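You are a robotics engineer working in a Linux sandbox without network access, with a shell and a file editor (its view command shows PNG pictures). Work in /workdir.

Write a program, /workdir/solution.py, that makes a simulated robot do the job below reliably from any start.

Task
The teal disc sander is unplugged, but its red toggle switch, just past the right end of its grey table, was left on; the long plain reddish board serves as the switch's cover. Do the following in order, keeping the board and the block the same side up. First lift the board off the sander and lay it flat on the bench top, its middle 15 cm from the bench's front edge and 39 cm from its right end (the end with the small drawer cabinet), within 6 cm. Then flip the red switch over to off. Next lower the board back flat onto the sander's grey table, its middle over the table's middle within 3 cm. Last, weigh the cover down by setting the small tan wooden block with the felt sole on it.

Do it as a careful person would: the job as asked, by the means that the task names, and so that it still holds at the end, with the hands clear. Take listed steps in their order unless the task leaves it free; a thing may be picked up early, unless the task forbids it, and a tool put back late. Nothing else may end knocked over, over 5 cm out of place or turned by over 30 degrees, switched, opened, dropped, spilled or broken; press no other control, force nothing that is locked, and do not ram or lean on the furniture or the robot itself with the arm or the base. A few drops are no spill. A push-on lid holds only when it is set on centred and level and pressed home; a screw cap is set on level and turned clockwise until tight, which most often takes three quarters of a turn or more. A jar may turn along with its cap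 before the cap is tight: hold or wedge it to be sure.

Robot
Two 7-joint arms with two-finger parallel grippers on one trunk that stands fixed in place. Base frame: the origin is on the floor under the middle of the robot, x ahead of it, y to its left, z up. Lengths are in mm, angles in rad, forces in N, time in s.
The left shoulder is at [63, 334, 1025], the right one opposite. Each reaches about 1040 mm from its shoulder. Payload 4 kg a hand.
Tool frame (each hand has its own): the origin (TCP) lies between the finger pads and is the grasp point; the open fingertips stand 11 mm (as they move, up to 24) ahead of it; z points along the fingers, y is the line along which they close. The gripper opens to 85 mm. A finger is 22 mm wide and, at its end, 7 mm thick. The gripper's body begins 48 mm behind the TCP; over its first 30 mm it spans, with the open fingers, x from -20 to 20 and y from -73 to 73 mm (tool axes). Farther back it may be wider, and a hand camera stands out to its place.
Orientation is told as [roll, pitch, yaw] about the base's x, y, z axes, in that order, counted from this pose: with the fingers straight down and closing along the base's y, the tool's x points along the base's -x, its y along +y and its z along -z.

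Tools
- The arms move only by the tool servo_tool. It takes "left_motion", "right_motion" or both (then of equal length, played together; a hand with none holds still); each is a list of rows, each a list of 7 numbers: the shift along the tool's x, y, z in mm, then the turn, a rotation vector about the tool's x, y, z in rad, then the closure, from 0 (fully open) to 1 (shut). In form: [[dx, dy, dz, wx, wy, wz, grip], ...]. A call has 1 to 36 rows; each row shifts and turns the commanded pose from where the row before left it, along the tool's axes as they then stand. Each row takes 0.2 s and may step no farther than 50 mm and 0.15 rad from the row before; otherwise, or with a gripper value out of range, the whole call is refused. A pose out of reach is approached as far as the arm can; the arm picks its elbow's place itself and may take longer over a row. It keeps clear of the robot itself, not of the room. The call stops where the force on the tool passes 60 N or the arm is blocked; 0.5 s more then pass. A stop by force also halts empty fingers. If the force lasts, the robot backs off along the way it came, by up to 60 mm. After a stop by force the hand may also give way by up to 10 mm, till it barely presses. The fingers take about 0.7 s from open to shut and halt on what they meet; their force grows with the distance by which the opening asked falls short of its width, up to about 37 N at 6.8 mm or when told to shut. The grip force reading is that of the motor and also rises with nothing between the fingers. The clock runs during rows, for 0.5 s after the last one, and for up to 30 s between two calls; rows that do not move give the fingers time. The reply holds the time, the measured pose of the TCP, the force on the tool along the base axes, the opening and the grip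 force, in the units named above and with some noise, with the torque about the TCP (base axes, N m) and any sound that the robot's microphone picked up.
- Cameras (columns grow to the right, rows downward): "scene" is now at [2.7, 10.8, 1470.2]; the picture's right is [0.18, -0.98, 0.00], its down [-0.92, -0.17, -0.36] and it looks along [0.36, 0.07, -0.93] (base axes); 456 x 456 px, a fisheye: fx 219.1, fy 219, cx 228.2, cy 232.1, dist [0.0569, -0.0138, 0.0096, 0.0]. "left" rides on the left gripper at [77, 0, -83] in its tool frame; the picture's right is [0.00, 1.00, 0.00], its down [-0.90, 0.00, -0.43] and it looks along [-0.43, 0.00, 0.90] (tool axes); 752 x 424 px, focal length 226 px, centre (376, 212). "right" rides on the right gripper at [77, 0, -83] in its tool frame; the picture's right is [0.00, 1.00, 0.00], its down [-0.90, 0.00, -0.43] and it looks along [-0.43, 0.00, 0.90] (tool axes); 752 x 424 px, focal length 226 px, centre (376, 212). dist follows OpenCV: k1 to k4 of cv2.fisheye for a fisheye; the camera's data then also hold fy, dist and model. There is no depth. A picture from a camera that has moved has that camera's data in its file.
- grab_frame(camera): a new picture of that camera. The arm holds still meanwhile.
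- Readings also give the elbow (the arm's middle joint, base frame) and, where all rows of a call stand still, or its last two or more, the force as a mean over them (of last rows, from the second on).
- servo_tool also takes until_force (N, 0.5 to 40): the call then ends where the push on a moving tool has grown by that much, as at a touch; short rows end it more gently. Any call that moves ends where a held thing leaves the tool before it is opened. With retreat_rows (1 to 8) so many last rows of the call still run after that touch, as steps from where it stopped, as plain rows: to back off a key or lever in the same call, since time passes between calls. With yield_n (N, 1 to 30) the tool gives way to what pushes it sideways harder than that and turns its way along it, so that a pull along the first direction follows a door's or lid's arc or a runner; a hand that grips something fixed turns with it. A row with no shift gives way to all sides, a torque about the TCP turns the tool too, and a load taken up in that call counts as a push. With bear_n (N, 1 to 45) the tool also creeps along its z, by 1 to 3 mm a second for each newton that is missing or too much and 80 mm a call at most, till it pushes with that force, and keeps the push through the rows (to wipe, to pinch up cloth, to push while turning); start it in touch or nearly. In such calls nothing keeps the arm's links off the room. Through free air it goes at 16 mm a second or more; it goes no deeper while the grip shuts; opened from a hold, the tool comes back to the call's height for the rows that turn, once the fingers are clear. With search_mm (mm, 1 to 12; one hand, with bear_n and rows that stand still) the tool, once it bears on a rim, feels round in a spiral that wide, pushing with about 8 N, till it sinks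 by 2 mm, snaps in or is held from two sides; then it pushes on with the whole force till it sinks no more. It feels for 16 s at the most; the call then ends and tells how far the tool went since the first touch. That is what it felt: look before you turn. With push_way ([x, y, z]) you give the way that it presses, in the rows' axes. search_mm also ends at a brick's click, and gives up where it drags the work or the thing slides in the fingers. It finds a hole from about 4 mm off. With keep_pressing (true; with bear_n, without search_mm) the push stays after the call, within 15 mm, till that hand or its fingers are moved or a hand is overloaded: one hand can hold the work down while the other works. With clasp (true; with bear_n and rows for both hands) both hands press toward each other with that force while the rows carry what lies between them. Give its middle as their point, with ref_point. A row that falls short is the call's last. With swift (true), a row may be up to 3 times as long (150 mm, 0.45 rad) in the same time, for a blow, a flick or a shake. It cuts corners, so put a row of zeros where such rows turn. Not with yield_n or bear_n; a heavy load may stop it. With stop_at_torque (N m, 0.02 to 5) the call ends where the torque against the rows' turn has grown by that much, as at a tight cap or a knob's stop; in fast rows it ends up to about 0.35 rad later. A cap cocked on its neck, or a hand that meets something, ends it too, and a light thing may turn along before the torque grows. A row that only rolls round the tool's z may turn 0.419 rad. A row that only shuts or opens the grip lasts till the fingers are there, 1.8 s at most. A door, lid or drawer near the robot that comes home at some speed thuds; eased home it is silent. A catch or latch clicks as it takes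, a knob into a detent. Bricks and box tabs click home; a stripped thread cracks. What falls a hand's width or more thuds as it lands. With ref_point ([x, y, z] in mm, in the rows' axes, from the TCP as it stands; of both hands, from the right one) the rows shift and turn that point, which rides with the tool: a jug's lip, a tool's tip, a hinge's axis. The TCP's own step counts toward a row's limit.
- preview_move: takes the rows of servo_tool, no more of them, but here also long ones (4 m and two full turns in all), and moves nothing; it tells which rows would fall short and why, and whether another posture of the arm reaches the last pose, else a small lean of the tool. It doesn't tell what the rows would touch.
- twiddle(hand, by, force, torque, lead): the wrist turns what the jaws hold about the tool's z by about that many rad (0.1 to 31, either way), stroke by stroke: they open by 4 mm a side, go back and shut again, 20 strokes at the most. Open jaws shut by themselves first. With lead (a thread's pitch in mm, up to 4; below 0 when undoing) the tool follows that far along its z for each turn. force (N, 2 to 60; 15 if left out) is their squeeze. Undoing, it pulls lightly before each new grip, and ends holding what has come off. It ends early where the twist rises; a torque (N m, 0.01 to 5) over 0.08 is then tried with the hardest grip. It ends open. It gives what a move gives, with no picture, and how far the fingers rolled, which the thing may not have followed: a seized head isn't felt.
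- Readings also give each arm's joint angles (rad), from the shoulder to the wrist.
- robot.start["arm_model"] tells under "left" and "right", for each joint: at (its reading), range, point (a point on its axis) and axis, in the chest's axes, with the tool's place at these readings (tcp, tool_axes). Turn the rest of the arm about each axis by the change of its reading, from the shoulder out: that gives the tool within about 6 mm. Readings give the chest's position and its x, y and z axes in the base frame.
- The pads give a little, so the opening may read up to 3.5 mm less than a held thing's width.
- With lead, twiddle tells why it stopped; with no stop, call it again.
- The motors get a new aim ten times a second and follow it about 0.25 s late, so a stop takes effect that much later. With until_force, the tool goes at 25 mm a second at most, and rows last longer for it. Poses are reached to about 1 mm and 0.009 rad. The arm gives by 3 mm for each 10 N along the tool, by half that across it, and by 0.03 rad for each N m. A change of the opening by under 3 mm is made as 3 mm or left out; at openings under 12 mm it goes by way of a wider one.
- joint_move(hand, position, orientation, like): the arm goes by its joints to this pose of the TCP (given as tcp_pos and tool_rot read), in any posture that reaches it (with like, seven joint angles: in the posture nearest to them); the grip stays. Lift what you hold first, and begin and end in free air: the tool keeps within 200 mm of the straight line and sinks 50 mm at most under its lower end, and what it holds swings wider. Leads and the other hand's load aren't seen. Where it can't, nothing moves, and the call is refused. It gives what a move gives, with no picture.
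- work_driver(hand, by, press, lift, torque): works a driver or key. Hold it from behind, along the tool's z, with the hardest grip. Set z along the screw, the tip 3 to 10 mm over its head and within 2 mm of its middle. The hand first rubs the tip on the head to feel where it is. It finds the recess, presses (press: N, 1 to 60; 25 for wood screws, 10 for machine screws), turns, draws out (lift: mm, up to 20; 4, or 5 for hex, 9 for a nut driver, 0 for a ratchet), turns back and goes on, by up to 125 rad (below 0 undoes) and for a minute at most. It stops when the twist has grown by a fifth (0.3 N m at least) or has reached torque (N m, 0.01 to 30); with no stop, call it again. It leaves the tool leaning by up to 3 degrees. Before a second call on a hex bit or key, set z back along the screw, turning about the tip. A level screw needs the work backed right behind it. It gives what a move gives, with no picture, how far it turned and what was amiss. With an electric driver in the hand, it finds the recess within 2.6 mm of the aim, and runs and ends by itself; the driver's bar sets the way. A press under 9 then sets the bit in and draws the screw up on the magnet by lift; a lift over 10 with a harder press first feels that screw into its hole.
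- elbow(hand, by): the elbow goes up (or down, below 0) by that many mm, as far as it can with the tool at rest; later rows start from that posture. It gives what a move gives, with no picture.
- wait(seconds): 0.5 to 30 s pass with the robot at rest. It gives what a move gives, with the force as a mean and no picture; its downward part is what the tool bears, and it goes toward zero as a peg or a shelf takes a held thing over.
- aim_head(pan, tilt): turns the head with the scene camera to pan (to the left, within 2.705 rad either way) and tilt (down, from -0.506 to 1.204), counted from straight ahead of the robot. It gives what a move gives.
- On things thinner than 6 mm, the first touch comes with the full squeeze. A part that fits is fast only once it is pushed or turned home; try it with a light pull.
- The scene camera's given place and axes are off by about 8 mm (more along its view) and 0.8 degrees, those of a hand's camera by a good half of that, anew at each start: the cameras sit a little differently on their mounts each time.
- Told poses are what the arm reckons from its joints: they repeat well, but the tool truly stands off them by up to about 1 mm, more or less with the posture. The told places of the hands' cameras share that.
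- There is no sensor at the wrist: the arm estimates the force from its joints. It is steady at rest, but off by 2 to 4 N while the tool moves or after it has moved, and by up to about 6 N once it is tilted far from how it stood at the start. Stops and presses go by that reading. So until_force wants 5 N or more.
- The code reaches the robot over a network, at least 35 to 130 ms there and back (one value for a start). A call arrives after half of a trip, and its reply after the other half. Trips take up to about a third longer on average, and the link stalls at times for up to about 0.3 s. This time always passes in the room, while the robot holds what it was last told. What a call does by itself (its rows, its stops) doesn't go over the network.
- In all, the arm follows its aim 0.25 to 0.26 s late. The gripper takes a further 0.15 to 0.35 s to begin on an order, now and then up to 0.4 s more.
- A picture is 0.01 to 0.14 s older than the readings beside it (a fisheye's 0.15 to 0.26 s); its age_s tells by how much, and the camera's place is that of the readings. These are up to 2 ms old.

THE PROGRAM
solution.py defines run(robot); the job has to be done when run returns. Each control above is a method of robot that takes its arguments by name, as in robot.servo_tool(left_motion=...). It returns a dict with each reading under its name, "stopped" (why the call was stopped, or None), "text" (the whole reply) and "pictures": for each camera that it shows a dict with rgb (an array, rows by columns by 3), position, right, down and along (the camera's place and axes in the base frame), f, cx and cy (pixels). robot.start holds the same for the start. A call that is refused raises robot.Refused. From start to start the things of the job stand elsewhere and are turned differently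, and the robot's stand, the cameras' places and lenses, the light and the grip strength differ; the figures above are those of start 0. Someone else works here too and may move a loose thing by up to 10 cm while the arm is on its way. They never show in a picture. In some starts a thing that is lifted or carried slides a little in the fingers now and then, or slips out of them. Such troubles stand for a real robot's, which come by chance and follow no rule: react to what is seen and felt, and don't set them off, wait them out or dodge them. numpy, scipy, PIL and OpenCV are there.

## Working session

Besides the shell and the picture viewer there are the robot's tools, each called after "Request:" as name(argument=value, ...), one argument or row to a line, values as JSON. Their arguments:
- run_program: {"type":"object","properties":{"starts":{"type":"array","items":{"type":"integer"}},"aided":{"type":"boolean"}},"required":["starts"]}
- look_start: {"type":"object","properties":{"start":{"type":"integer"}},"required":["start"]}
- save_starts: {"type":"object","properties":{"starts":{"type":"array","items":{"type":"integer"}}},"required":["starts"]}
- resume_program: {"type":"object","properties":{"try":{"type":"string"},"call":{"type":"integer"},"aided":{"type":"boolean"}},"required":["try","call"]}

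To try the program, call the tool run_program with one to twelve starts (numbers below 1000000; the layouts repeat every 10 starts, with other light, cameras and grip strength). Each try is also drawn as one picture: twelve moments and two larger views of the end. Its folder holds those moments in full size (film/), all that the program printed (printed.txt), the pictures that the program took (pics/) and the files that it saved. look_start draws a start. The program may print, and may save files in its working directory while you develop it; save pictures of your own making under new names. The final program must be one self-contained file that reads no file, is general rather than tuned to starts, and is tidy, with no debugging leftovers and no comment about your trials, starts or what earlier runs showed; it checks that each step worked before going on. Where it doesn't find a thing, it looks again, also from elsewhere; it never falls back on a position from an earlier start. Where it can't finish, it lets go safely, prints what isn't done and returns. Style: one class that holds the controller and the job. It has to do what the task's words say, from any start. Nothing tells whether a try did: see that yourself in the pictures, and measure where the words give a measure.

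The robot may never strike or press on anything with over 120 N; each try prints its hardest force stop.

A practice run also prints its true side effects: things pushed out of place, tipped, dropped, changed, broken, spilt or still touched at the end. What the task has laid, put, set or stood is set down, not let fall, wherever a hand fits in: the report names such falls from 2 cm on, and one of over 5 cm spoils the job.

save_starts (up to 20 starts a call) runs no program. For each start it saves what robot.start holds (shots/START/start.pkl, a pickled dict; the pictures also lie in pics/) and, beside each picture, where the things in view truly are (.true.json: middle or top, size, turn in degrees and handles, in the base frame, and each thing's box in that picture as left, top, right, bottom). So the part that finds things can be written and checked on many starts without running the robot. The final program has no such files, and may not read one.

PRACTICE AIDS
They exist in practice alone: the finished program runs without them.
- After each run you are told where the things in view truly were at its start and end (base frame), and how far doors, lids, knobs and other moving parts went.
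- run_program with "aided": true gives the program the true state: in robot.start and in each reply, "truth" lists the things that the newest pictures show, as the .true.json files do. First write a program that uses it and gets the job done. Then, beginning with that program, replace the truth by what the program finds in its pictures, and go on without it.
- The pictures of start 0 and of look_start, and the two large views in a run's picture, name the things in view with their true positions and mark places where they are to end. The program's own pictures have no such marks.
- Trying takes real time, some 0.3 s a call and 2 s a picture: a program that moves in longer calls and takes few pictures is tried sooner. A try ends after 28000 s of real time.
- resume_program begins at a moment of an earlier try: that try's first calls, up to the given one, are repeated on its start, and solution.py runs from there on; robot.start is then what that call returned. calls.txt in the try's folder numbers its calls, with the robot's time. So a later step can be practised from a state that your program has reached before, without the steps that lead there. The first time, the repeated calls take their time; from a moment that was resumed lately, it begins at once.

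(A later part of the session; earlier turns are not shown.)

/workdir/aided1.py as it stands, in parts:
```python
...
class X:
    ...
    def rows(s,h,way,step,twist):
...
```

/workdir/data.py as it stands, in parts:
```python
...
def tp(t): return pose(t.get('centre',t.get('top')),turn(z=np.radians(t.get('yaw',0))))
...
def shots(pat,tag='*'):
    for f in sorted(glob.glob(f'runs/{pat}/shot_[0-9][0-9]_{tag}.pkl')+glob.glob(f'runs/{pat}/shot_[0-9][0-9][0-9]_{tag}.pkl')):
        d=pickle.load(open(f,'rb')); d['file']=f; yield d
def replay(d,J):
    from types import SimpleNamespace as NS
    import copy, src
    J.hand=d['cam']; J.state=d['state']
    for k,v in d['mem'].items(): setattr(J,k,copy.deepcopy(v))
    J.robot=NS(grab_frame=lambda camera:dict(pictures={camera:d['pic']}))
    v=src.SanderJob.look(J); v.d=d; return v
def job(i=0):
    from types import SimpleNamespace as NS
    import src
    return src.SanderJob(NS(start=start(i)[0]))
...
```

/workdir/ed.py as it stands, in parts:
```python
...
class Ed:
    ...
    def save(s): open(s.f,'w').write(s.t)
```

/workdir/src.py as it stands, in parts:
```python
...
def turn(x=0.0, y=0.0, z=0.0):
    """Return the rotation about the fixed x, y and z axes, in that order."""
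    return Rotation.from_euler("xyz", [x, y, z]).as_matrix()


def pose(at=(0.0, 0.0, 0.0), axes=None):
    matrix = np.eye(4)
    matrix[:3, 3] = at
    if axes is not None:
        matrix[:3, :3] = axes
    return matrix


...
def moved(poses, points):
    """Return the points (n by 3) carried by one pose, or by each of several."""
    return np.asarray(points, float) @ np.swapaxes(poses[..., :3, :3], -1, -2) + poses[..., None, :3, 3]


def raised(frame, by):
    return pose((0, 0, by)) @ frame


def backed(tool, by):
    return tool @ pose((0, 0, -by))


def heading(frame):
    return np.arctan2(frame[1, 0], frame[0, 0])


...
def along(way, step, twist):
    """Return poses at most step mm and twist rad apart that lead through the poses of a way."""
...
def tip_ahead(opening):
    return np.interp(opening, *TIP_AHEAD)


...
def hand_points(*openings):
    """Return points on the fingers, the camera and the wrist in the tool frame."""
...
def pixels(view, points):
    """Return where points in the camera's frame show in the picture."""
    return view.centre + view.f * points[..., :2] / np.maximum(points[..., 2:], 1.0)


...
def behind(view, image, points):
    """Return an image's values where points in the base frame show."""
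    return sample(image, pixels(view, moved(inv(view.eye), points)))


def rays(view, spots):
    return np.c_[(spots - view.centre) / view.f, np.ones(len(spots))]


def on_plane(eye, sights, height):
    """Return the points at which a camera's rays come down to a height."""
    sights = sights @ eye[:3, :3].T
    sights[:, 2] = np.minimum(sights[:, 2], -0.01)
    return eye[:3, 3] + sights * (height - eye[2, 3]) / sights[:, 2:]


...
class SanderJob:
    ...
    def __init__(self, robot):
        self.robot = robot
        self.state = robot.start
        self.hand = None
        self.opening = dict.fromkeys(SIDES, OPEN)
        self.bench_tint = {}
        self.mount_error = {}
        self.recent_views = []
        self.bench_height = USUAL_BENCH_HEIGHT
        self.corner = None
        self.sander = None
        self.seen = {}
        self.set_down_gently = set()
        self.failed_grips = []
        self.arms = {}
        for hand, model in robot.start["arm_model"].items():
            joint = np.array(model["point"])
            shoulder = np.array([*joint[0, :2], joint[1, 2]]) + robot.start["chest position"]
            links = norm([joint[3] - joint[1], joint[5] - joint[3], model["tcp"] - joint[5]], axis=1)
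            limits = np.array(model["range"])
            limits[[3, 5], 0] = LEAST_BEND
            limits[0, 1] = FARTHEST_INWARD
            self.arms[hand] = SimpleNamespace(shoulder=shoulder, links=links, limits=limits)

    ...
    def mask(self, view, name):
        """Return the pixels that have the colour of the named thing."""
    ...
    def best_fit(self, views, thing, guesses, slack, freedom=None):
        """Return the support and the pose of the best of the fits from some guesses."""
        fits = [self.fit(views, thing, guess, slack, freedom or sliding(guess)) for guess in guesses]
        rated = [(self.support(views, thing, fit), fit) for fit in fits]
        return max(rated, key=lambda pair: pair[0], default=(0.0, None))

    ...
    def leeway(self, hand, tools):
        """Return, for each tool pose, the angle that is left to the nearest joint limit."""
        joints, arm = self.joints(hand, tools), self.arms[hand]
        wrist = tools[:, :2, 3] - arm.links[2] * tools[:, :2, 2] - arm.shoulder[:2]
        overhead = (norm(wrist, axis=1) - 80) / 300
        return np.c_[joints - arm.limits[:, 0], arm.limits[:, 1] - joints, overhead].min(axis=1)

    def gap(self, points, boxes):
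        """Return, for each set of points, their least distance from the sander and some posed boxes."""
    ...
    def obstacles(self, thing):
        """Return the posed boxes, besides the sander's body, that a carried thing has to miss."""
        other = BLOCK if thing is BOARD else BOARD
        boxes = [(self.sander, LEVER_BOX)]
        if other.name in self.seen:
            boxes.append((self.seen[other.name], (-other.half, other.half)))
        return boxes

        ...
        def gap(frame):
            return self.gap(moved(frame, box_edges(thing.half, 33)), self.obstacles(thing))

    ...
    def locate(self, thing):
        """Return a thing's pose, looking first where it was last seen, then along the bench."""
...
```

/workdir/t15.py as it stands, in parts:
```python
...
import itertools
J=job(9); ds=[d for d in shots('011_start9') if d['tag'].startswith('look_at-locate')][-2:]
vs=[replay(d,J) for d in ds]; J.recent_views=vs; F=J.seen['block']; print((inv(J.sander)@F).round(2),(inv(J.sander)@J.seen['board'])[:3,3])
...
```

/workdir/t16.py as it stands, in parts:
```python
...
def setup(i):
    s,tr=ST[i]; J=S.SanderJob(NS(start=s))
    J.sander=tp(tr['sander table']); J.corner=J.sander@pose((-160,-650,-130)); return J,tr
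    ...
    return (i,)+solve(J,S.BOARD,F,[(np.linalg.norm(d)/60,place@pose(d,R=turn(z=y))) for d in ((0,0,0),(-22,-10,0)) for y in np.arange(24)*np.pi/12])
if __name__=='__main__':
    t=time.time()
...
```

Request:
run_program(
  starts=[110,111,112,113,114,115,116,117,118,119],
  aided=false,
)

```text
start 110: the program ran to its end; ended at 387 s after 163 calls; force stops 0; side effects: none; picture: runs/022_start110/film.png
truly, at the start (base frame, mm): plain mahogany board middle [558.0, -53.0, 1016.0], turned 0.0 degrees; sander table top [590.0, -50.0, 1010.0], turned 0.0 degrees; felt polishing block middle [744.0, 300.0, 894.0], turned -60.0 degrees; sanding disc middle [654.0, -50.0, 1015.0], turned to 0.0 degrees (shut 0.0, open 360.0); wax tin middle [580.0, 204.0, 895.0], turned -90.0 degrees
truly, at the end (base frame, mm): plain mahogany board middle [587.0, -49.0, 1016.0], turned 0.0 degrees; sander switch middle [608.0, -172.0, 966.0], turned to -24.0 degrees (shut -24.0, open 24.0); sander table top [590.0, -50.0, 1010.0], turned 0.0 degrees; felt polishing block middle [583.0, -48.0, 1036.0], turned -67.0 degrees; wood offcut middle [520.0, -620.0, 891.0], turned -82.0 degrees; wood offcut middle [533.0, -576.0, 891.0], turned -122.0 degrees
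truly, parts that move: sanding disc turns from 0 (shut) to 360 (open) degrees: 0 at the start, 0 to 0 on the way, 0 at the end; sander switch turns from -24 (shut) to 24 (open) degrees: 24 at the start, -24 to 24 on the way, -24 at the end; right side bench drawer slides from 0 (shut) to 385 (open) mm: 0 at the start, 0 to 0 on the way, 0 at the end; top second small parts cabinet drawer slides from 0 (shut) to 125 (open) mm: 0 at the start, 0 to 0 on the way, 0 at the end; top left small parts cabinet drawer slides from 0 (shut) to 125 (open) mm: 0 at the start, 0 to 0 on the way, 0 at the end; middle left small parts cabinet drawer slides from 0 (shut) to 125 (open) mm: 0 at the start, 0 to 0 on the way, 0 at the end; middle second small parts cabinet drawer slides from 0 (shut) to 125 (open) mm: 0 at the start, 0 to 0 on the way, 0 at the end; bottom left small parts cabinet drawer slides from 0 (shut) to 125 (open) mm: 0 at the start, 0 to 0 on the way, 0 at the end
The job is done.

start 111: the program ran to its end; ended at 422 s after 155 calls; force stops 0; side effects: none; picture: runs/022_start111/film.png
truly, at the start (base frame, mm): plain mahogany board middle [326.0, -544.0, 1016.0], turned -45.0 degrees; side bench top top [472.0, -571.0, 880.0], turned -135.0 degrees; sander table top [311.0, -523.0, 1010.0], turned -45.0 degrees; felt polishing block middle [655.0, -279.0, 894.0], turned 134.0 degrees; sanding disc middle [357.0, -569.0, 1015.0], turned to 0.0 degrees (shut 0.0, open 360.0); wax tin middle [489.0, -331.0, 895.0], turned -135.0 degrees; oil pot middle [680.0, -182.0, 910.0], turned -45.0 degrees; mixing cup middle [772.0, -91.0, 910.0], turned -45.0 degrees
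truly, at the end (base frame, mm): plain mahogany board middle [308.0, -523.0, 1016.0], turned -45.0 degrees; sander table top [311.0, -523.0, 1010.0], turned -45.0 degrees; felt polishing block middle [308.0, -524.0, 1036.0], turned 68.0 degrees; sanding disc middle [357.0, -569.0, 1015.0], turned to 0.0 degrees (shut 0.0, open 360.0)
truly, parts that move: sanding disc turns from 0 (shut) to 360 (open) degrees: 0 at the start, 0 to 0 on the way, 0 at the end; right side bench drawer slides from 0 (shut) to 385 (open) mm: 0 at the start, 0 to 0 on the way, 0 at the end; top left small parts cabinet drawer slides from 0 (shut) to 125 (open) mm: 0 at the start, 0 to 0 on the way, 0 at the end; middle left small parts cabinet drawer slides from 0 (shut) to 125 (open) mm: 0 at the start, 0 to 0 on the way, 0 at the end; bottom left small parts cabinet drawer slides from 0 (shut) to 125 (open) mm: 0 at the start, 0 to 0 on the way, 0 at the end; bottom second small parts cabinet drawer slides from 0 (shut) to 125 (open) mm: 0 at the start, 0 to 0 on the way, 0 at the end; bottom third small parts cabinet drawer slides from 0 (shut) to 125 (open) mm: 0 at the start, 0 to 0 on the way, 0 at the end; sander switch turns from -24 (shut) to 24 (open) degrees: 24 at the start, -24 to 24 on the way, -24 at the end
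The job is done.

start 112: the program ran to its end; ended at 402 s after 161 calls; force stops 0; side effects: none; picture: runs/022_start112/film.png
truly, at the start (base frame, mm): plain mahogany board middle [359.0, -495.0, 1016.0], turned -45.0 degrees; side bench top top [508.0, -536.0, 880.0], turned -135.0 degrees; sander table top [346.0, -488.0, 1010.0], turned -45.0 degrees; felt polishing block middle [462.0, -185.0, 894.0], turned -178.0 degrees; sanding disc middle [392.0, -534.0, 1015.0], turned to 0.0 degrees (shut 0.0, open 360.0); wax tin middle [531.0, -289.0, 895.0], turned -135.0 degrees; oil pot middle [722.0, -141.0, 910.0], turned -45.0 degrees
truly, at the end (base frame, mm): plain mahogany board middle [342.0, -489.0, 1016.0], turned -45.0 degrees; sander table top [346.0, -488.0, 1010.0], turned -45.0 degrees; felt polishing block middle [342.0, -489.0, 1036.0], turned 158.0 degrees; sanding disc middle [392.0, -534.0, 1015.0], turned to 0.0 degrees (shut 0.0, open 360.0)
truly, parts that move: sanding disc turns from 0 (shut) to 360 (open) degrees: 0 at the start, 0 to 0 on the way, 0 at the end; top left small parts cabinet drawer slides from 0 (shut) to 125 (open) mm: 0 at the start, 0 to 0 on the way, 0 at the end; right side bench drawer slides from 0 (shut) to 385 (open) mm: 0 at the start, 0 to 0 on the way, 0 at the end; middle left small parts cabinet drawer slides from 0 (shut) to 125 (open) mm: 0 at the start, 0 to 0 on the way, 0 at the end; bottom left small parts cabinet drawer slides from 0 (shut) to 125 (open) mm: 0 at the start, 0 to 0 on the way, 0 at the end; top second small parts cabinet drawer slides from 0 (shut) to 125 (open) mm: 0 at the start, 0 to 0 on the way, 0 at the end; middle second small parts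 cabinet drawer slides from 0 (shut) to 125 (open) mm: 0 at the start, 0 to 0 on the way, 0 at the end; sander switch turns from -24 (shut) to 24 (open) degrees: 24 at the start, -24 to 24 on the way, -24 at the end
The job is done.

start 113: the program ran to its end; ended at 342 s after 149 calls; force stops 0; side effects: none; picture: runs/022_start113/film.png
truly, at the start (base frame, mm): plain mahogany board middle [471.0, 331.0, 1016.0], turned 45.0 degrees; side bench top top [536.0, 508.0, 880.0], turned -45.0 degrees; sander table top [488.0, 346.0, 1010.0], turned 45.0 degrees; felt polishing block middle [193.0, 605.0, 894.0], turned -36.0 degrees; sanding disc middle [534.0, 392.0, 1015.0], turned to 0.0 degrees (shut 0.0, open 360.0); wax tin middle [308.0, 512.0, 895.0], turned -45.0 degrees
truly, at the end (base frame, mm): plain mahogany board middle [489.0, 343.0, 1016.0], turned 45.0 degrees; side bench top top [536.0, 508.0, 880.0], turned -45.0 degrees; sander table top [488.0, 346.0, 1010.0], turned 45.0 degrees; felt polishing block middle [490.0, 342.0, 1036.0], turned -113.0 degrees; wax tin middle [308.0, 512.0, 895.0], turned -45.0 degrees; sanding disc middle [534.0, 392.0, 1015.0], turned to 0.0 degrees (shut 0.0, open 360.0)
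truly, parts that move: sanding disc turns from 0 (shut) to 360 (open) degrees: 0 at the start, 0 to 0 on the way, 0 at the end; sander switch turns from -24 (shut) to 24 (open) degrees: 24 at the start, -24 to 24 on the way, -24 at the end; right side bench drawer slides from 0 (shut) to 385 (open) mm: 0 at the start, 0 to 0 on the way, 0 at the end; top left small parts cabinet drawer slides from 0 (shut) to 125 (open) mm: 0 at the start, 0 to 0 on the way, 0 at the end; middle left small parts cabinet drawer slides from 0 (shut) to 125 (open) mm: 0 at the start, 0 to 0 on the way, 0 at the end; top second small parts cabinet drawer slides from 0 (shut) to 125 (open) mm: 0 at the start, 0 to 0 on the way, 0 at the end; middle second small parts cabinet drawer slides from 0 (shut) to 125 (open) mm: 0 at the start, 0 to 0 on the way, 0 at the end; bottom left small parts cabinet drawer slides from 0 (shut) to 125 (open) mm: 0 at the start, 0 to 0 on the way, 0 at the end
The job is done.

start 114: the program ran to its end; ended at 354 s after 153 calls; force stops 0; side effects: none; picture: runs/022_start114/film.png
truly, at the start (base frame, mm): plain mahogany board middle [660.0, -49.0, 1016.0], turned 0.0 degrees; side bench top top [788.0, 30.0, 880.0], turned -90.0 degrees; sander switch middle [682.0, -172.0, 966.0], turned to 24.0 degrees (shut -24.0, open 24.0); sander table top [640.0, -50.0, 1010.0], turned 0.0 degrees; felt polishing block middle [678.0, 368.0, 894.0], turned -175.0 degrees; wax tin middle [630.0, 225.0, 895.0], turned -90.0 degrees; sanding disc middle [704.0, -50.0, 1015.0], turned to 0.0 degrees (shut 0.0, open 360.0)
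truly, at the end (base frame, mm): plain mahogany board middle [637.0, -53.0, 1016.0], turned 0.0 degrees; sander switch middle [658.0, -172.0, 966.0], turned to -24.0 degrees (shut -24.0, open 24.0); sander table top [640.0, -50.0, 1010.0], turned 0.0 degrees; felt polishing block middle [638.0, -53.0, 1036.0], turned 90.0 degrees
truly, parts that move: sander switch turns from -24 (shut) to 24 (open) degrees: 24 at the start, -24 to 24 on the way, -24 at the end; sanding disc turns from 0 (shut) to 360 (open) degrees: 0 at the start, 0 to 0 on the way, 0 at the end; top second small parts cabinet drawer slides from 0 (shut) to 125 (open) mm: 0 at the start, 0 to 0 on the way, 0 at the end; right side bench drawer slides from 0 (shut) to 385 (open) mm: 0 at the start, 0 to 0 on the way, 0 at the end; top left small parts cabinet drawer slides from 0 (shut) to 125 (open) mm: 0 at the start, 0 to 0 on the way, 0 at the end; middle second small parts cabinet drawer slides from 0 (shut) to 125 (open) mm: 0 at the start, 0 to 0 on the way, 0 at the end; middle left small parts cabinet drawer slides from 0 (shut) to 125 (open) mm: 0 at the start, 0 to 0 on the way, 0 at the end; bottom left small parts cabinet drawer slides from 0 (shut) to 125 (open) mm: 0 at the start, 0 to 0 on the way, 0 at the end
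The job is done.

start 115: the program ran to its end; ended at 348 s after 156 calls; force stops 0; side effects: none; picture: runs/022_start115/film.png
truly, at the start (base frame, mm): plain mahogany board middle [596.0, -4.0, 1016.0], turned 0.0 degrees; sander switch middle [632.0, -122.0, 966.0], turned to 24.0 degrees (shut -24.0, open 24.0); sander table top [590.0, 0.0, 1010.0], turned 0.0 degrees; felt polishing block middle [705.0, 306.0, 894.0], turned 34.0 degrees; sanding disc middle [654.0, 0.0, 1015.0], turned to 0.0 degrees (shut 0.0, open 360.0); wax tin middle [580.0, 274.0, 895.0], turned -90.0 degrees
truly, at the end (base frame, mm): plain mahogany board middle [589.0, 0.0, 1016.0], turned 0.0 degrees; side bench top top [738.0, 80.0, 880.0], turned -90.0 degrees; sander switch middle [608.0, -122.0, 966.0], turned to -24.0 degrees (shut -24.0, open 24.0); sander table top [590.0, 0.0, 1010.0], turned 0.0 degrees; felt polishing block middle [589.0, 0.0, 1036.0], turned 22.0 degrees; wood offcut middle [520.0, -570.0, 891.0], turned -82.0 degrees; wood offcut middle [533.0, -526.0, 891.0], turned -122.0 degrees
truly, parts that move: sander switch turns from -24 (shut) to 24 (open) degrees: 24 at the start, -24 to 24 on the way, -24 at the end; sanding disc turns from 0 (shut) to 360 (open) degrees: 0 at the start, 0 to 0 on the way, 0 at the end; top second small parts cabinet drawer slides from 0 (shut) to 125 (open) mm: 0 at the start, 0 to 0 on the way, 0 at the end; top left small parts cabinet drawer slides from 0 (shut) to 125 (open) mm: 0 at the start, 0 to 0 on the way, 0 at the end; middle second small parts cabinet drawer slides from 0 (shut) to 125 (open) mm: 0 at the start, 0 to 0 on the way, 0 at the end; middle third small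 parts cabinet drawer slides from 0 (shut) to 125 (open) mm: 0 at the start, 0 to 0 on the way, 0 at the end; right side bench drawer slides from 0 (shut) to 385 (open) mm: 0 at the start, 0 to 0 on the way, 0 at the end; middle left small parts cabinet drawer slides from 0 (shut) to 125 (open) mm: 0 at the start, 0 to 0 on the way, 0 at the end
The job is done.

start 116: the program ran to its end; ended at 378 s after 160 calls; force stops 0; side effects: none; picture: runs/022_start116/film.png
truly, at the start (base frame, mm): plain mahogany board middle [496.0, 349.0, 1016.0], turned 45.0 degrees; sander switch middle [604.0, 290.0, 966.0], turned to 24.0 degrees (shut -24.0, open 24.0); sander table top [488.0, 346.0, 1010.0], turned 45.0 degrees; felt polishing block middle [384.0, 675.0, 894.0], turned -103.0 degrees; sanding disc middle [534.0, 392.0, 1015.0], turned to 0.0 degrees (shut 0.0, open 360.0); wax tin middle [289.0, 532.0, 895.0], turned -45.0 degrees
truly, at the end (base frame, mm): plain mahogany board middle [488.0, 341.0, 1016.0], turned 44.0 degrees; side bench top top [536.0, 508.0, 880.0], turned -45.0 degrees; sander table top [488.0, 346.0, 1010.0], turned 45.0 degrees; felt polishing block middle [488.0, 340.0, 1036.0], turned -113.0 degrees; wax tin middle [289.0, 532.0, 895.0], turned -45.0 degrees; sanding disc middle [534.0, 392.0, 1015.0], turned to 0.0 degrees (shut 0.0, open 360.0); oil pot middle [140.0, 723.0, 910.0], turned 45.0 degrees
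truly, parts that move: sander switch turns from -24 (shut) to 24 (open) degrees: 24 at the start, -24 to 24 on the way, -24 at the end; sanding disc turns from 0 (shut) to 360 (open) degrees: 0 at the start, 0 to 0 on the way, 0 at the end; right side bench drawer slides from 0 (shut) to 385 (open) mm: 0 at the start, 0 to 0 on the way, 0 at the end; top left small parts cabinet drawer slides from 0 (shut) to 125 (open) mm: 0 at the start, 0 to 0 on the way, 0 at the end; middle left small parts cabinet drawer slides from 0 (shut) to 125 (open) mm: 0 at the start, 0 to 0 on the way, 0 at the end; top second small parts cabinet drawer slides from 0 (shut) to 125 (open) mm: 0 at the start, 0 to 0 on the way, 0 at the end; middle second small parts cabinet drawer slides from 0 (shut) to 125 (open) mm: 0 at the start, 0 to 0 on the way, 0 at the end; bottom left small parts cabinet drawer slides from 0 (shut) to 125 (open) mm: 0 at the start, 0 to 0 on the way, 0 at the end
The job is done.

start 117: the program ran to its end; ended at 386 s after 161 calls; force stops 0; side effects: none; picture: runs/022_start117/film.png
truly, at the start (base frame, mm): plain mahogany board middle [668.0, -50.0, 1016.0], turned 0.0 degrees; side bench top top [788.0, 30.0, 880.0], turned -90.0 degrees; sander switch middle [682.0, -172.0, 966.0], turned to 24.0 degrees (shut -24.0, open 24.0); sander table top [640.0, -50.0, 1010.0], turned 0.0 degrees; felt polishing block middle [518.0, 386.0, 894.0], turned -58.0 degrees; wax tin middle [591.0, 260.0, 895.0], turned -90.0 degrees; sanding disc middle [704.0, -50.0, 1015.0], turned to 0.0 degrees (shut 0.0, open 360.0)
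truly, at the end (base frame, mm): plain mahogany board middle [639.0, -49.0, 1016.0], turned 0.0 degrees; sander switch middle [658.0, -172.0, 966.0], turned to -24.0 degrees (shut -24.0, open 24.0); sander table top [640.0, -50.0, 1010.0], turned 0.0 degrees; felt polishing block middle [641.0, -48.0, 1036.0], turned 157.0 degrees
truly, parts that move: sander switch turns from -24 (shut) to 24 (open) degrees: 24 at the start, -24 to 24 on the way, -24 at the end; sanding disc turns from 0 (shut) to 360 (open) degrees: 0 at the start, 0 to 0 on the way, 0 at the end; right side bench drawer slides from 0 (shut) to 385 (open) mm: 0 at the start, 0 to 0 on the way, 0 at the end; top left small parts cabinet drawer slides from 0 (shut) to 125 (open) mm: 0 at the start, 0 to 0 on the way, 0 at the end; middle second small parts cabinet drawer slides from 0 (shut) to 125 (open) mm: 0 at the start, 0 to 0 on the way, 0 at the end; water sprayer trigger turns from 0 (shut) to 20 (open) degrees: -0 at the start, -0 to -0 on the way, -0 at the end; left side bench drawer slides from 0 (shut) to 385 (open) mm: 0 at the start, 0 to 0 on the way, 0 at the end; middle left small parts cabinet drawer slides from 0 (shut) to 125 (open) mm: 0 at the start, 0 to 0 on the way, 0 at the end
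The job is done.

start 118: the program ran to its end; ended at 403 s after 158 calls; force stops 0; side effects: none; picture: runs/022_start118/film.png
truly, at the start (base frame, mm): plain mahogany board middle [332.0, -541.0, 1016.0], turned -45.0 degrees; side bench top top [472.0, -571.0, 880.0], turned -135.0 degrees; sander table top [311.0, -523.0, 1010.0], turned -45.0 degrees; felt polishing block middle [718.0, -400.0, 894.0], turned -123.0 degrees; sanding disc middle [357.0, -569.0, 1015.0], turned to 0.0 degrees (shut 0.0, open 360.0); wax tin middle [491.0, -329.0, 895.0], turned -135.0 degrees; oil pot middle [682.0, -180.0, 910.0], turned -45.0 degrees; mixing cup middle [774.0, -88.0, 910.0], turned -45.0 degrees
truly, at the end (base frame, mm): plain mahogany board middle [305.0, -525.0, 1016.0], turned -45.0 degrees; sander table top [311.0, -523.0, 1010.0], turned -45.0 degrees; felt polishing block middle [304.0, -525.0, 1036.0], turned -158.0 degrees; sanding disc middle [357.0, -569.0, 1015.0], turned to 0.0 degrees (shut 0.0, open 360.0)
truly, parts that move: sanding disc turns from 0 (shut) to 360 (open) degrees: 0 at the start, 0 to 0 on the way, 0 at the end; right side bench drawer slides from 0 (shut) to 385 (open) mm: 0 at the start, 0 to 0 on the way, 0 at the end; middle left small parts cabinet drawer slides from 0 (shut) to 125 (open) mm: 0 at the start, 0 to 0 on the way, 0 at the end; bottom left small parts cabinet drawer slides from 0 (shut) to 125 (open) mm: 0 at the start, 0 to 0 on the way, 0 at the end; bottom second small parts cabinet drawer slides from 0 (shut) to 125 (open) mm: 0 at the start, 0 to 0 on the way, 0 at the end; sander switch turns from -24 (shut) to 24 (open) degrees: 24 at the start, -24 to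 24 on the way, -24 at the end; top left small parts cabinet drawer slides from 0 (shut) to 125 (open) mm: 0 at the start, 0 to 0 on the way, 0 at the end; middle second small parts cabinet drawer slides from 0 (shut) to 125 (open) mm: 0 at the start, 0 to 0 on the way, 0 at the end
The job is done.

start 119: the program ran to its end; ended at 362 s after 154 calls; force stops 0; side effects: none; picture: runs/022_start119/film.png
truly, at the start (base frame, mm): plain mahogany board middle [668.0, -102.0, 1016.0], turned 0.0 degrees; side bench top top [788.0, -20.0, 880.0], turned -90.0 degrees; sander switch middle [682.0, -222.0, 966.0], turned to 24.0 degrees (shut -24.0, open 24.0); sander table top [640.0, -100.0, 1010.0], turned 0.0 degrees; felt polishing block middle [725.0, 181.0, 894.0], turned 58.0 degrees; wax tin middle [630.0, 138.0, 895.0], turned -90.0 degrees; sanding disc middle [704.0, -100.0, 1015.0], turned to 0.0 degrees (shut 0.0, open 360.0)
truly, at the end (base frame, mm): plain mahogany board middle [637.0, -104.0, 1016.0], turned 0.0 degrees; sander switch middle [658.0, -222.0, 966.0], turned to -24.0 degrees (shut -24.0, open 24.0); sander table top [640.0, -100.0, 1010.0], turned 0.0 degrees; felt polishing block middle [636.0, -65.0, 1036.0], turned 68.0 degrees
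truly, parts that move: sander switch turns from -24 (shut) to 24 (open) degrees: 24 at the start, -24 to 24 on the way, -24 at the end; sanding disc turns from 0 (shut) to 360 (open) degrees: 0 at the start, 0 to 0 on the way, 0 at the end; right side bench drawer slides from 0 (shut) to 385 (open) mm: 0 at the start, 0 to 0 on the way, 0 at the end; top second small parts cabinet drawer slides from 0 (shut) to 125 (open) mm: 0 at the start, 0 to 0 on the way, 0 at the end; top left small parts cabinet drawer slides from 0 (shut) to 125 (open) mm: 0 at the start, 0 to 0 on the way, 0 at the end; middle left small parts cabinet drawer slides from 0 (shut) to 125 (open) mm: 0 at the start, 0 to 0 on the way, 0 at the end; bottom left small parts cabinet drawer slides from 0 (shut) to 125 (open) mm: 0 at the start, 0 to 0 on the way, 0 at the end; middle second small parts cabinet drawer slides from 0 (shut) to 125 (open) mm: 0 at the start, 0 to 0 on the way, 0 at the end
The job is done.
```

```bash
cd /workdir && export OMP_NUM_THREADS=1 OPENBLAS_NUM_THREADS=1; python judge.py 022
```

```text
022_start110 aside(call:mm off) 62:3 67:6 70:4 84:3 88:3 93:6 | knob 17:on 19:on 22:on 27:on 70:on
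022_start111 aside(call:mm off) 61:4 66:0 71:6 85:6 88:4 94:0 | knob 66:on 71:on 85:off 94:off
022_start112 aside(call:mm off) 63:2 68:1 73:5 87:5 91:2 96:1 | knob 68:on 73:on 87:off 96:off
022_start113 aside(call:mm off) 58:6 63:8 68:5 82:5 84:6 89:9 | knob 14:on 17:on 19:on 22:on 24:on
022_start114 aside(call:mm off) 58:27 63:23 66:25 80:25 84:27 89:23 | knob 66:on 80:off
022_start115 aside(call:mm off) 59:3 64:8 66:7 81:7 85:2 90:8 | knob 66:on 81:off
022_start116 aside(call:mm off) 62:24 67:27 72:23 86:24 88:24 93:26 | knob 17:on 19:on 67:on 72:on 86:off
022_start117 aside(call:mm off) 72:8 77:8 79:6 94:5 98:9 103:8 | knob 60:on 79:on 94:off
022_start118 aside(call:mm off) 63:3 68:3 73:1 87:2 90:2 96:2 | knob 68:on 73:on 87:off 96:off
022_start119 aside(call:mm off) 59:6 64:8 67:8 81:9 85:6 90:8 | knob 67:on 81:off
```

View /workdir/v.png

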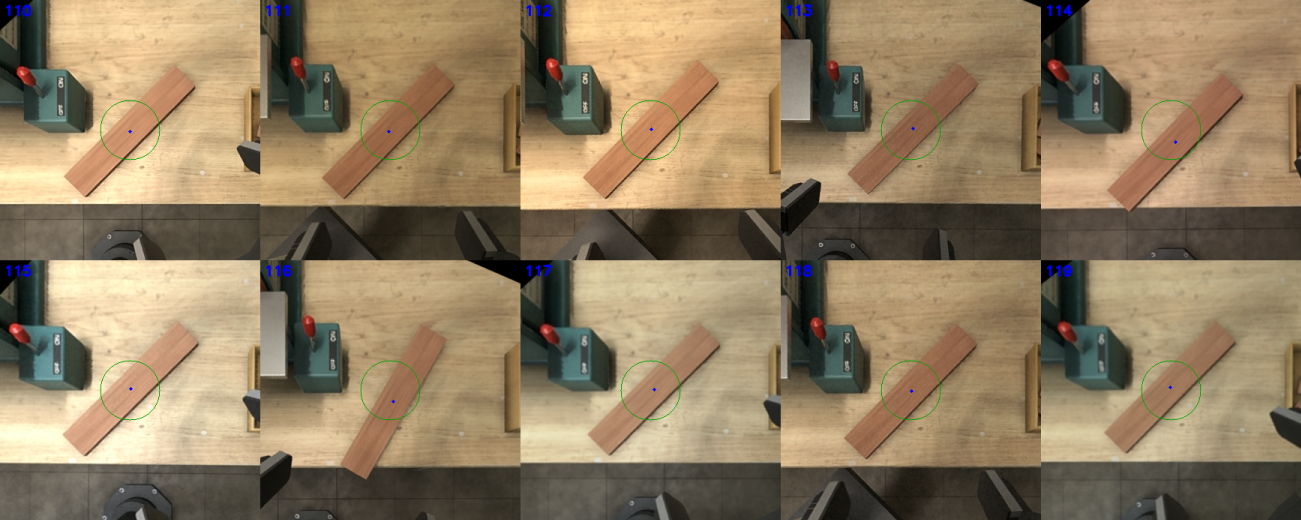

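View /workdir/runs/022_start119/film.png

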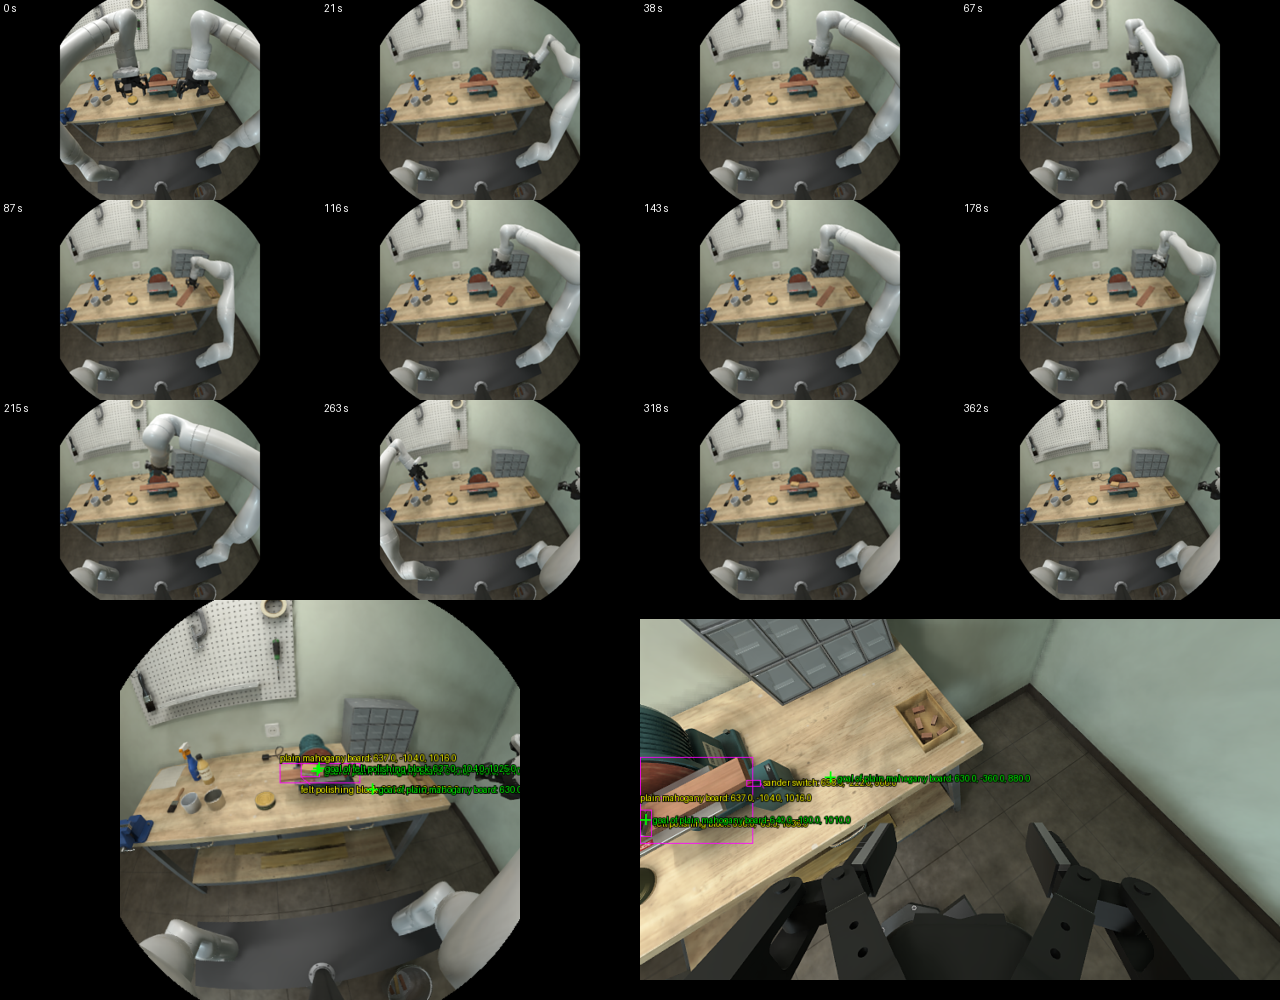

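```bash
cd /workdir && export OMP_NUM_THREADS=1 OPENBLAS_NUM_THREADS=1; cat > p5.py <<'EOF'
from data import *
import src as S
from PIL import Image
inv=np.linalg.inv
J=job(0); rows=[]
for run in ('013_start6','013_start9'):
    n={0:0,1:0}
    for d in shots(run,'look_a*'):
        t=d['truth'].get('plain mahogany board')
        if not t or 3<t['tilt']<177 or not d['mem']['mount_error']: continue
        fl=int(t['tilt']>90); v=replay(d,J); F=tp(t)
        sup,F=J.best_fit([v],S.BOARD,[F],6)
        if sup<.9 or n[fl]>=4: continue
        x,y=np.meshgrid(np.arange(-160,160,.5),np.arange(-30,30,.5)); P=S.moved(F,np.stack([y,-x,0*x+6],-1))
        if S.behind(v,~v.blind,P).mean()<.7: continue
        n[fl]+=1
        sp=S.pixels(v,S.moved(inv(v.eye),P)).astype(np.float32); g=np.log(cv2.remap(v.rgb.astype(np.float32).mean(-1),sp[...,0],sp[...,1],cv2.INTER_CUBIC).clip(5))
        g=cv2.GaussianBlur(g,(0,0),5,sigmaY=1); g=g-cv2.GaussianBlur(g,(0,0),12); im=(128+g*2200).clip(0,255).astype(np.uint8)
        cv2.putText(im,f"{run[-1]} {d['file'].split('shot_')[1][:3]} t{t['tilt']} y{t['yaw']:.0f}",(5,20),0,.6,255,2); rows.append((run,fl,im))
cols=[np.vstack(([r[2] for r in rows if r[0]==run]+[np.zeros((120,640),np.uint8)]*8)[:8]) for run in ('013_start6','013_start9')]
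Image.fromarray(np.hstack(cols)).save('v.png')
EOF
python p5.py
```

```text
(no output)
```

View /workdir/v.png

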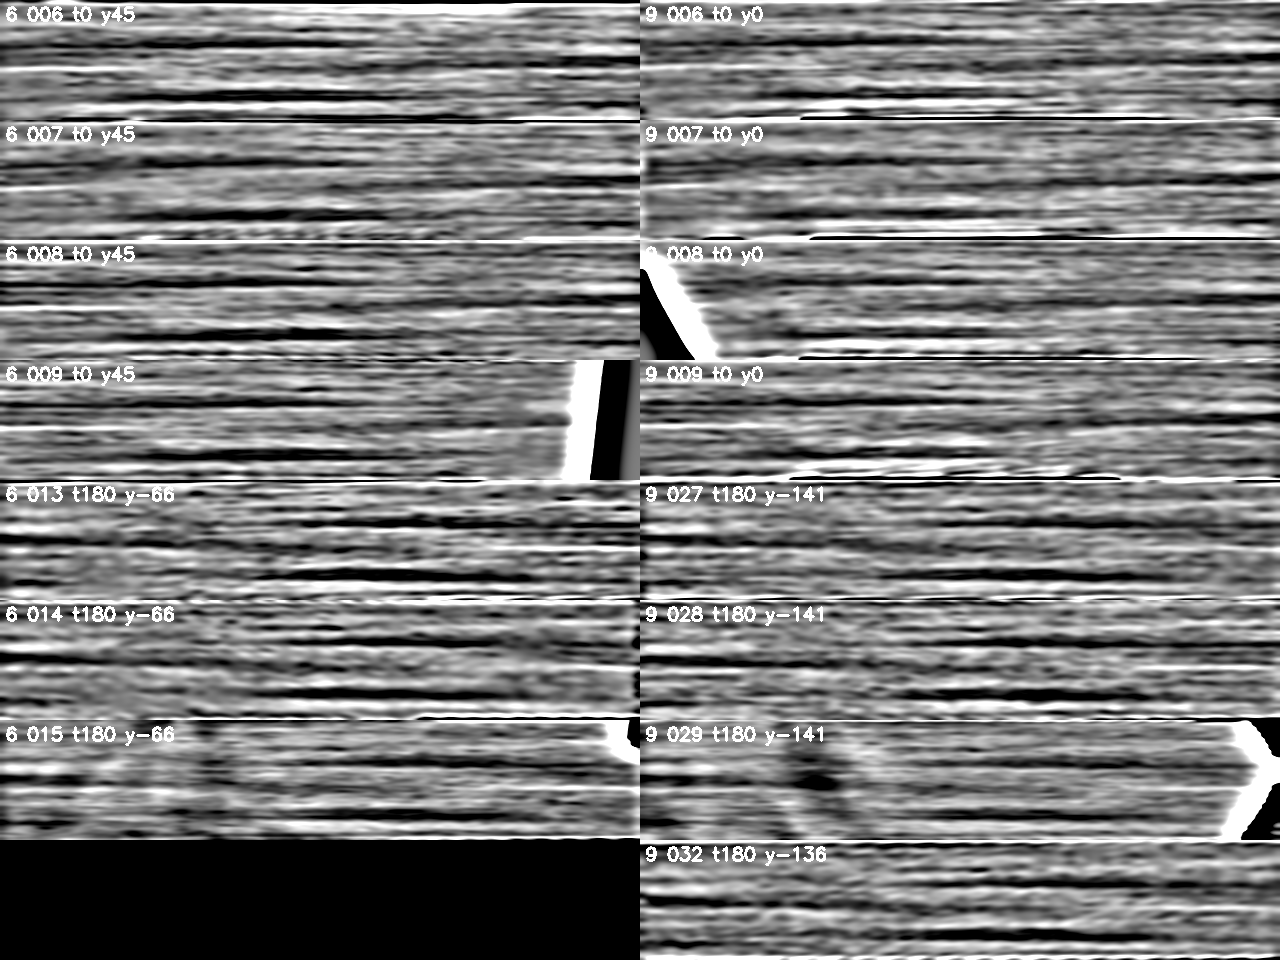

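```bash
cd /workdir && export OMP_NUM_THREADS=1 OPENBLAS_NUM_THREADS=1; cat > p6.py <<'EOF'
from t16 import *
import itertools
np.set_printoptions(precision=2,suppress=True,linewidth=200)
J,tr=setup(0); print(J.arms['right'].links, J.arms['right'].limits.T)
for i in range(10):
    J,tr=setup(i); out=[]; B=J.obstacles(S.BOARD)
    for hand,end,yaw,roll,way in itertools.product(S.SIDES,(1,-1),(0,.35,-.35),np.arange(4)*np.pi/2,(1,-1)):
        F=J.sander@pose((-20,0,6),turn(z=yaw)); w=60 if roll%np.pi==0 else 12
        G=S.backed(pose((0,end*120,0),turn(x=end*np.pi/2)@turn(z=roll+np.pi/2)),S.tip_ahead(w)); w=60 if abs(G[0,1])>.5 else 12
        T=F@G; U=S.raised(T,60); E=T@pose(R=turn(z=np.pi))
        P=S.along([S.backed(T,70),T,U]+[U@pose(R=turn(z=way*k*np.pi/4)) for k in range(1,5)]+[E,S.backed(E,70)],20,.1)
        l=J.leeway(hand,P).min(); g=J.gap(S.moved(P,S.hand_points(w,min(85,w+26))),B).min()
        if g>3: out.append((round(float(l),2),hand[0],end,yaw,w,'cam',(J.sander[:3,:3].T@T[:3,0]).round().astype(int).tolist(),round(g)))
    out.sort(reverse=True); print(i,round(np.degrees(S.heading(J.sander))),out[0],[o for o in out if o[3]==0][0],[o for o in out if o[4]==60][0])
EOF
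python p6.py
```

```text
[420.84 314.43 309.5 ] [[-3.05 -2.2  -3.05  0.2  -3.05  0.2  -3.05]
 [ 1.2   2.2   3.05  2.53  3.05  2.04  3.05]]
0 0 (0.41, 'r', -1, -0.35, 12, 'cam', [1, 0, 0], 15) (0.32, 'l', 1, 0, 60, 'cam', [0, 0, 1], 20) (0.32, 'l', 1, 0, 60, 'cam', [0, 0, 1], 20)
1 -45 (0.41, 'l', 1, 0.35, 60, 'cam', [0, 0, 1], 23) (-0.12, 'r', -1, 0, 60, 'cam', [0, 0, 1], 20) (0.41, 'l', 1, 0.35, 60, 'cam', [0, 0, 1], 23)
2 -45 (0.5, 'l', 1, 0.35, 12, 'cam', [1, 0, 0], 15) (-0.02, 'r', -1, 0, 60, 'cam', [0, 0, 1], 20) (0.49, 'l', 1, 0.35, 60, 'cam', [0, 0, 1], 23)
3 45 (0.35, 'r', -1, -0.35, 60, 'cam', [0, 0, 1], 23) (0.29, 'l', 1, 0, 12, 'cam', [1, 0, 0], 20) (0.35, 'r', -1, -0.35, 60, 'cam', [0, 0, 1], 23)
4 0 (0.49, 'l', 1, 0.35, 12, 'cam', [1, 0, 0], 15) (0.3, 'l', 1, 0, 60, 'cam', [0, 0, 1], 20) (0.3, 'r', -1, -0.35, 60, 'cam', [0, 0, 1], 23)
5 0 (0.39, 'r', -1, -0.35, 12, 'cam', [1, 0, 0], 15) (0.25, 'r', -1, 0, 60, 'cam', [0, 0, 1], 20) (0.25, 'r', -1, 0, 60, 'cam', [0, 0, 1], 20)
6 45 (0.35, 'r', -1, -0.35, 60, 'cam', [0, 0, 1], 23) (0.3, 'l', 1, 0, 12, 'cam', [1, 0, 0], 20) (0.35, 'r', -1, -0.35, 60, 'cam', [0, 0, 1], 23)
7 0 (0.49, 'l', 1, 0.35, 12, 'cam', [1, 0, 0], 15) (0.3, 'l', 1, 0, 60, 'cam', [0, 0, 1], 20) (0.3, 'r', -1, -0.35, 60, 'cam', [0, 0, 1], 23)
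8 -45 (0.41, 'l', 1, 0.35, 60, 'cam', [0, 0, 1], 23) (-0.12, 'r', -1, 0, 60, 'cam', [0, 0, 1], 20) (0.41, 'l', 1, 0.35, 60, 'cam', [0, 0, 1], 23)
9 0 (0.46, 'l', 1, 0.35, 12, 'cam', [1, 0, 0], 15) (0.37, 'l', 1, 0, 60, 'cam', [0, 0, 1], 20) (0.37, 'l', 1, 0, 60, 'cam', [0, 0, 1], 20)
```

```bash
cd /workdir && export OMP_NUM_THREADS=1 OPENBLAS_NUM_THREADS=1; cat > p7.py <<'EOF'
from data import *
import src as S, re
from multiprocessing import Pool
from scipy import ndimage
inv=np.linalg.inv
def faces(run):
    J=job(0); out=[]; prev=None
    for d in shots(run,'look_at-locate'):
        t=d['truth'].get('plain mahogany board'); v=replay(d,J); n=int(d['file'].split('shot_')[1].split('_')[0])
        if prev is None or prev[0]!=n-1: prev=(n,v); continue
        vs=[prev[1],v]; prev=None
        if not t or 3<t['tilt']<177: continue
        eye=v.eye; aim=S.on_plane(eye,S.rays(v,v.centre[None]-(0,60)),t['centre'][2])[0]
        if np.linalg.norm(aim-t['centre'])>130: continue
        F=tp(t); F[2,3]+=J.bench_height-880; sup,F=J.best_fit(vs,S.BOARD,[F],6)
        if sup<.5: continue
        x,y=np.meshgrid(np.arange(-27.,28),np.arange(-150.,151,2)); P=S.moved(F,np.stack([x,y,0*x+6],-1))
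        out.append(dict(n=n,fl=t['tilt']>90,z=t['centre'][2],raw=[S.behind(w,np.log(w.rgb.mean(-1)+4),P) for w in vs],light=[S.behind(w,w.light,P) for w in vs],ok=[S.behind(w,J.mask(w,'board')&~w.blind,P) for w in vs]))
    return run,out
if __name__=='__main__':
    runs=[r.split('/')[1] for r in sorted(glob.glob('runs/0*')) if int(r[5:8])>=9 and glob.glob(r+'/shot_*locate.pkl')]
    with Pool(2) as Q: R=Q.map(faces,runs,1)
    pickle.dump(R,open('faces.pkl','wb')); print(len(R),sum(len(o) for _,o in R))
EOF
python p7.py; cat > p8.py <<'EOF'
import pickle,numpy as np,cv2,itertools
from scipy import ndimage
R=pickle.load(open('faces.pkl','rb'))
def grain(f,key,a,b,c,clip):
    tot=0
    for im,ok in zip(f[key],f['ok']):
        s=ndimage.gaussian_filter(im,(a,b))-ndimage.gaussian_filter(im,(a,c))
        tot=tot+np.clip(s,-clip,clip)*(ndimage.minimum_filter(ok,(13,5))>.5)
    return tot.astype(np.float32)
def m(a,b): return max(cv2.matchTemplate(a,x[:,3:-3].copy(),cv2.TM_CCOEFF_NORMED).max() for x in (b,b[::-1,::-1]))
for key,a,b,c,clip in itertools.product(('raw','light'),(3,6),(.7,),(3,6),(.015,.04)):
    D=[]
    for run,o in R:
        if not o or o[0]['n']>22: continue
        ref=grain(o[0],key,a,b,c,clip)
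        for f in o[1:]:
            g=grain(f,key,a,b,c,clip); s,t=m(ref,g),m(ref,g[::-1]); D.append(((t-s) if f['fl'] else (s-t),max(s,t),run,f['n'],f['z'],f['fl']))
    D.sort(); d=np.array([x[0] for x in D]); print(key,a,b,c,clip,len(d),np.percentile(d,[0,2,10,50]).round(2),np.percentile([x[1] for x in D],[0,10,50]).round(2),D[0][2:],[round(float(x[0]),2) for x in D if x[5]])
EOF
python p8.py
```

```text
49 277
raw 3 0.7 3 0.015 234 [0.13 0.28 0.51 0.57] [0.3 0.7 0.9] ('010_start35', 42, 886.0, False) [0.6, 0.64, 0.64]
raw 3 0.7 3 0.04 234 [0.17 0.34 0.5  0.56] [0.31 0.68 0.92] ('010_start35', 42, 886.0, False) [0.56, 0.61, 0.62]
raw 3 0.7 6 0.015 234 [0.39 0.48 0.55 0.61] [0.54 0.73 0.9 ] ('010_start35', 42, 886.0, False) [0.58, 0.65, 0.65]
raw 3 0.7 6 0.04 234 [0.38 0.53 0.61 0.66] [0.57 0.74 0.92] ('010_start35', 42, 886.0, False) [0.61, 0.68, 0.71]
raw 6 0.7 3 0.015 234 [0.15 0.29 0.49 0.55] [0.32 0.7  0.91] ('010_start35', 42, 886.0, False) [0.58, 0.62, 0.63]
raw 6 0.7 3 0.04 234 [0.17 0.34 0.49 0.55] [0.32 0.69 0.92] ('010_start35', 42, 886.0, False) [0.54, 0.6, 0.61]
raw 6 0.7 6 0.015 234 [0.4  0.48 0.53 0.59] [0.56 0.73 0.91] ('010_start35', 42, 886.0, False) [0.56, 0.63, 0.63]
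raw 6 0.7 6 0.04 234 [0.38 0.53 0.6  0.66] [0.58 0.74 0.93] ('010_start35', 42, 886.0, False) [0.6, 0.68, 0.7]
light 3 0.7 3 0.015 234 [0.36 0.46 0.53 0.58] [0.51 0.71 0.92] ('010_start35', 42, 886.0, False) [0.57, 0.59, 0.61]
light 3 0.7 3 0.04 234 [0.35 0.44 0.51 0.58] [0.52 0.7  0.92] ('010_start39', 42, 1016.0, False) [0.57, 0.58, 0.6]
light 3 0.7 6 0.015 234 [0.5  0.54 0.63 0.67] [0.68 0.75 0.9 ] ('010_start39', 42, 1016.0, False) [0.61, 0.7, 0.73]
light 3 0.7 6 0.04 234 [0.49 0.55 0.68 0.74] [0.66 0.76 0.92] ('010_start41', 39, 1016.0, False) [0.68, 0.77, 0.81]
light 6 0.7 3 0.015 234 [0.37 0.46 0.52 0.57] [0.53 0.71 0.92] ('010_start35', 42, 886.0, False) [0.56, 0.58, 0.6]
light 6 0.7 3 0.04 234 [0.34 0.44 0.51 0.57] [0.53 0.69 0.92] ('010_start39', 42, 1016.0, False) [0.56, 0.57, 0.6]
light 6 0.7 6 0.015 234 [0.48 0.53 0.61 0.66] [0.66 0.75 0.91] ('010_start39', 42, 1016.0, False) [0.6, 0.69, 0.74]
light 6 0.7 6 0.04 234 [0.48 0.53 0.67 0.74] [0.64 0.76 0.93] ('010_start41', 39, 1016.0, False) [0.68, 0.77, 0.81]
```

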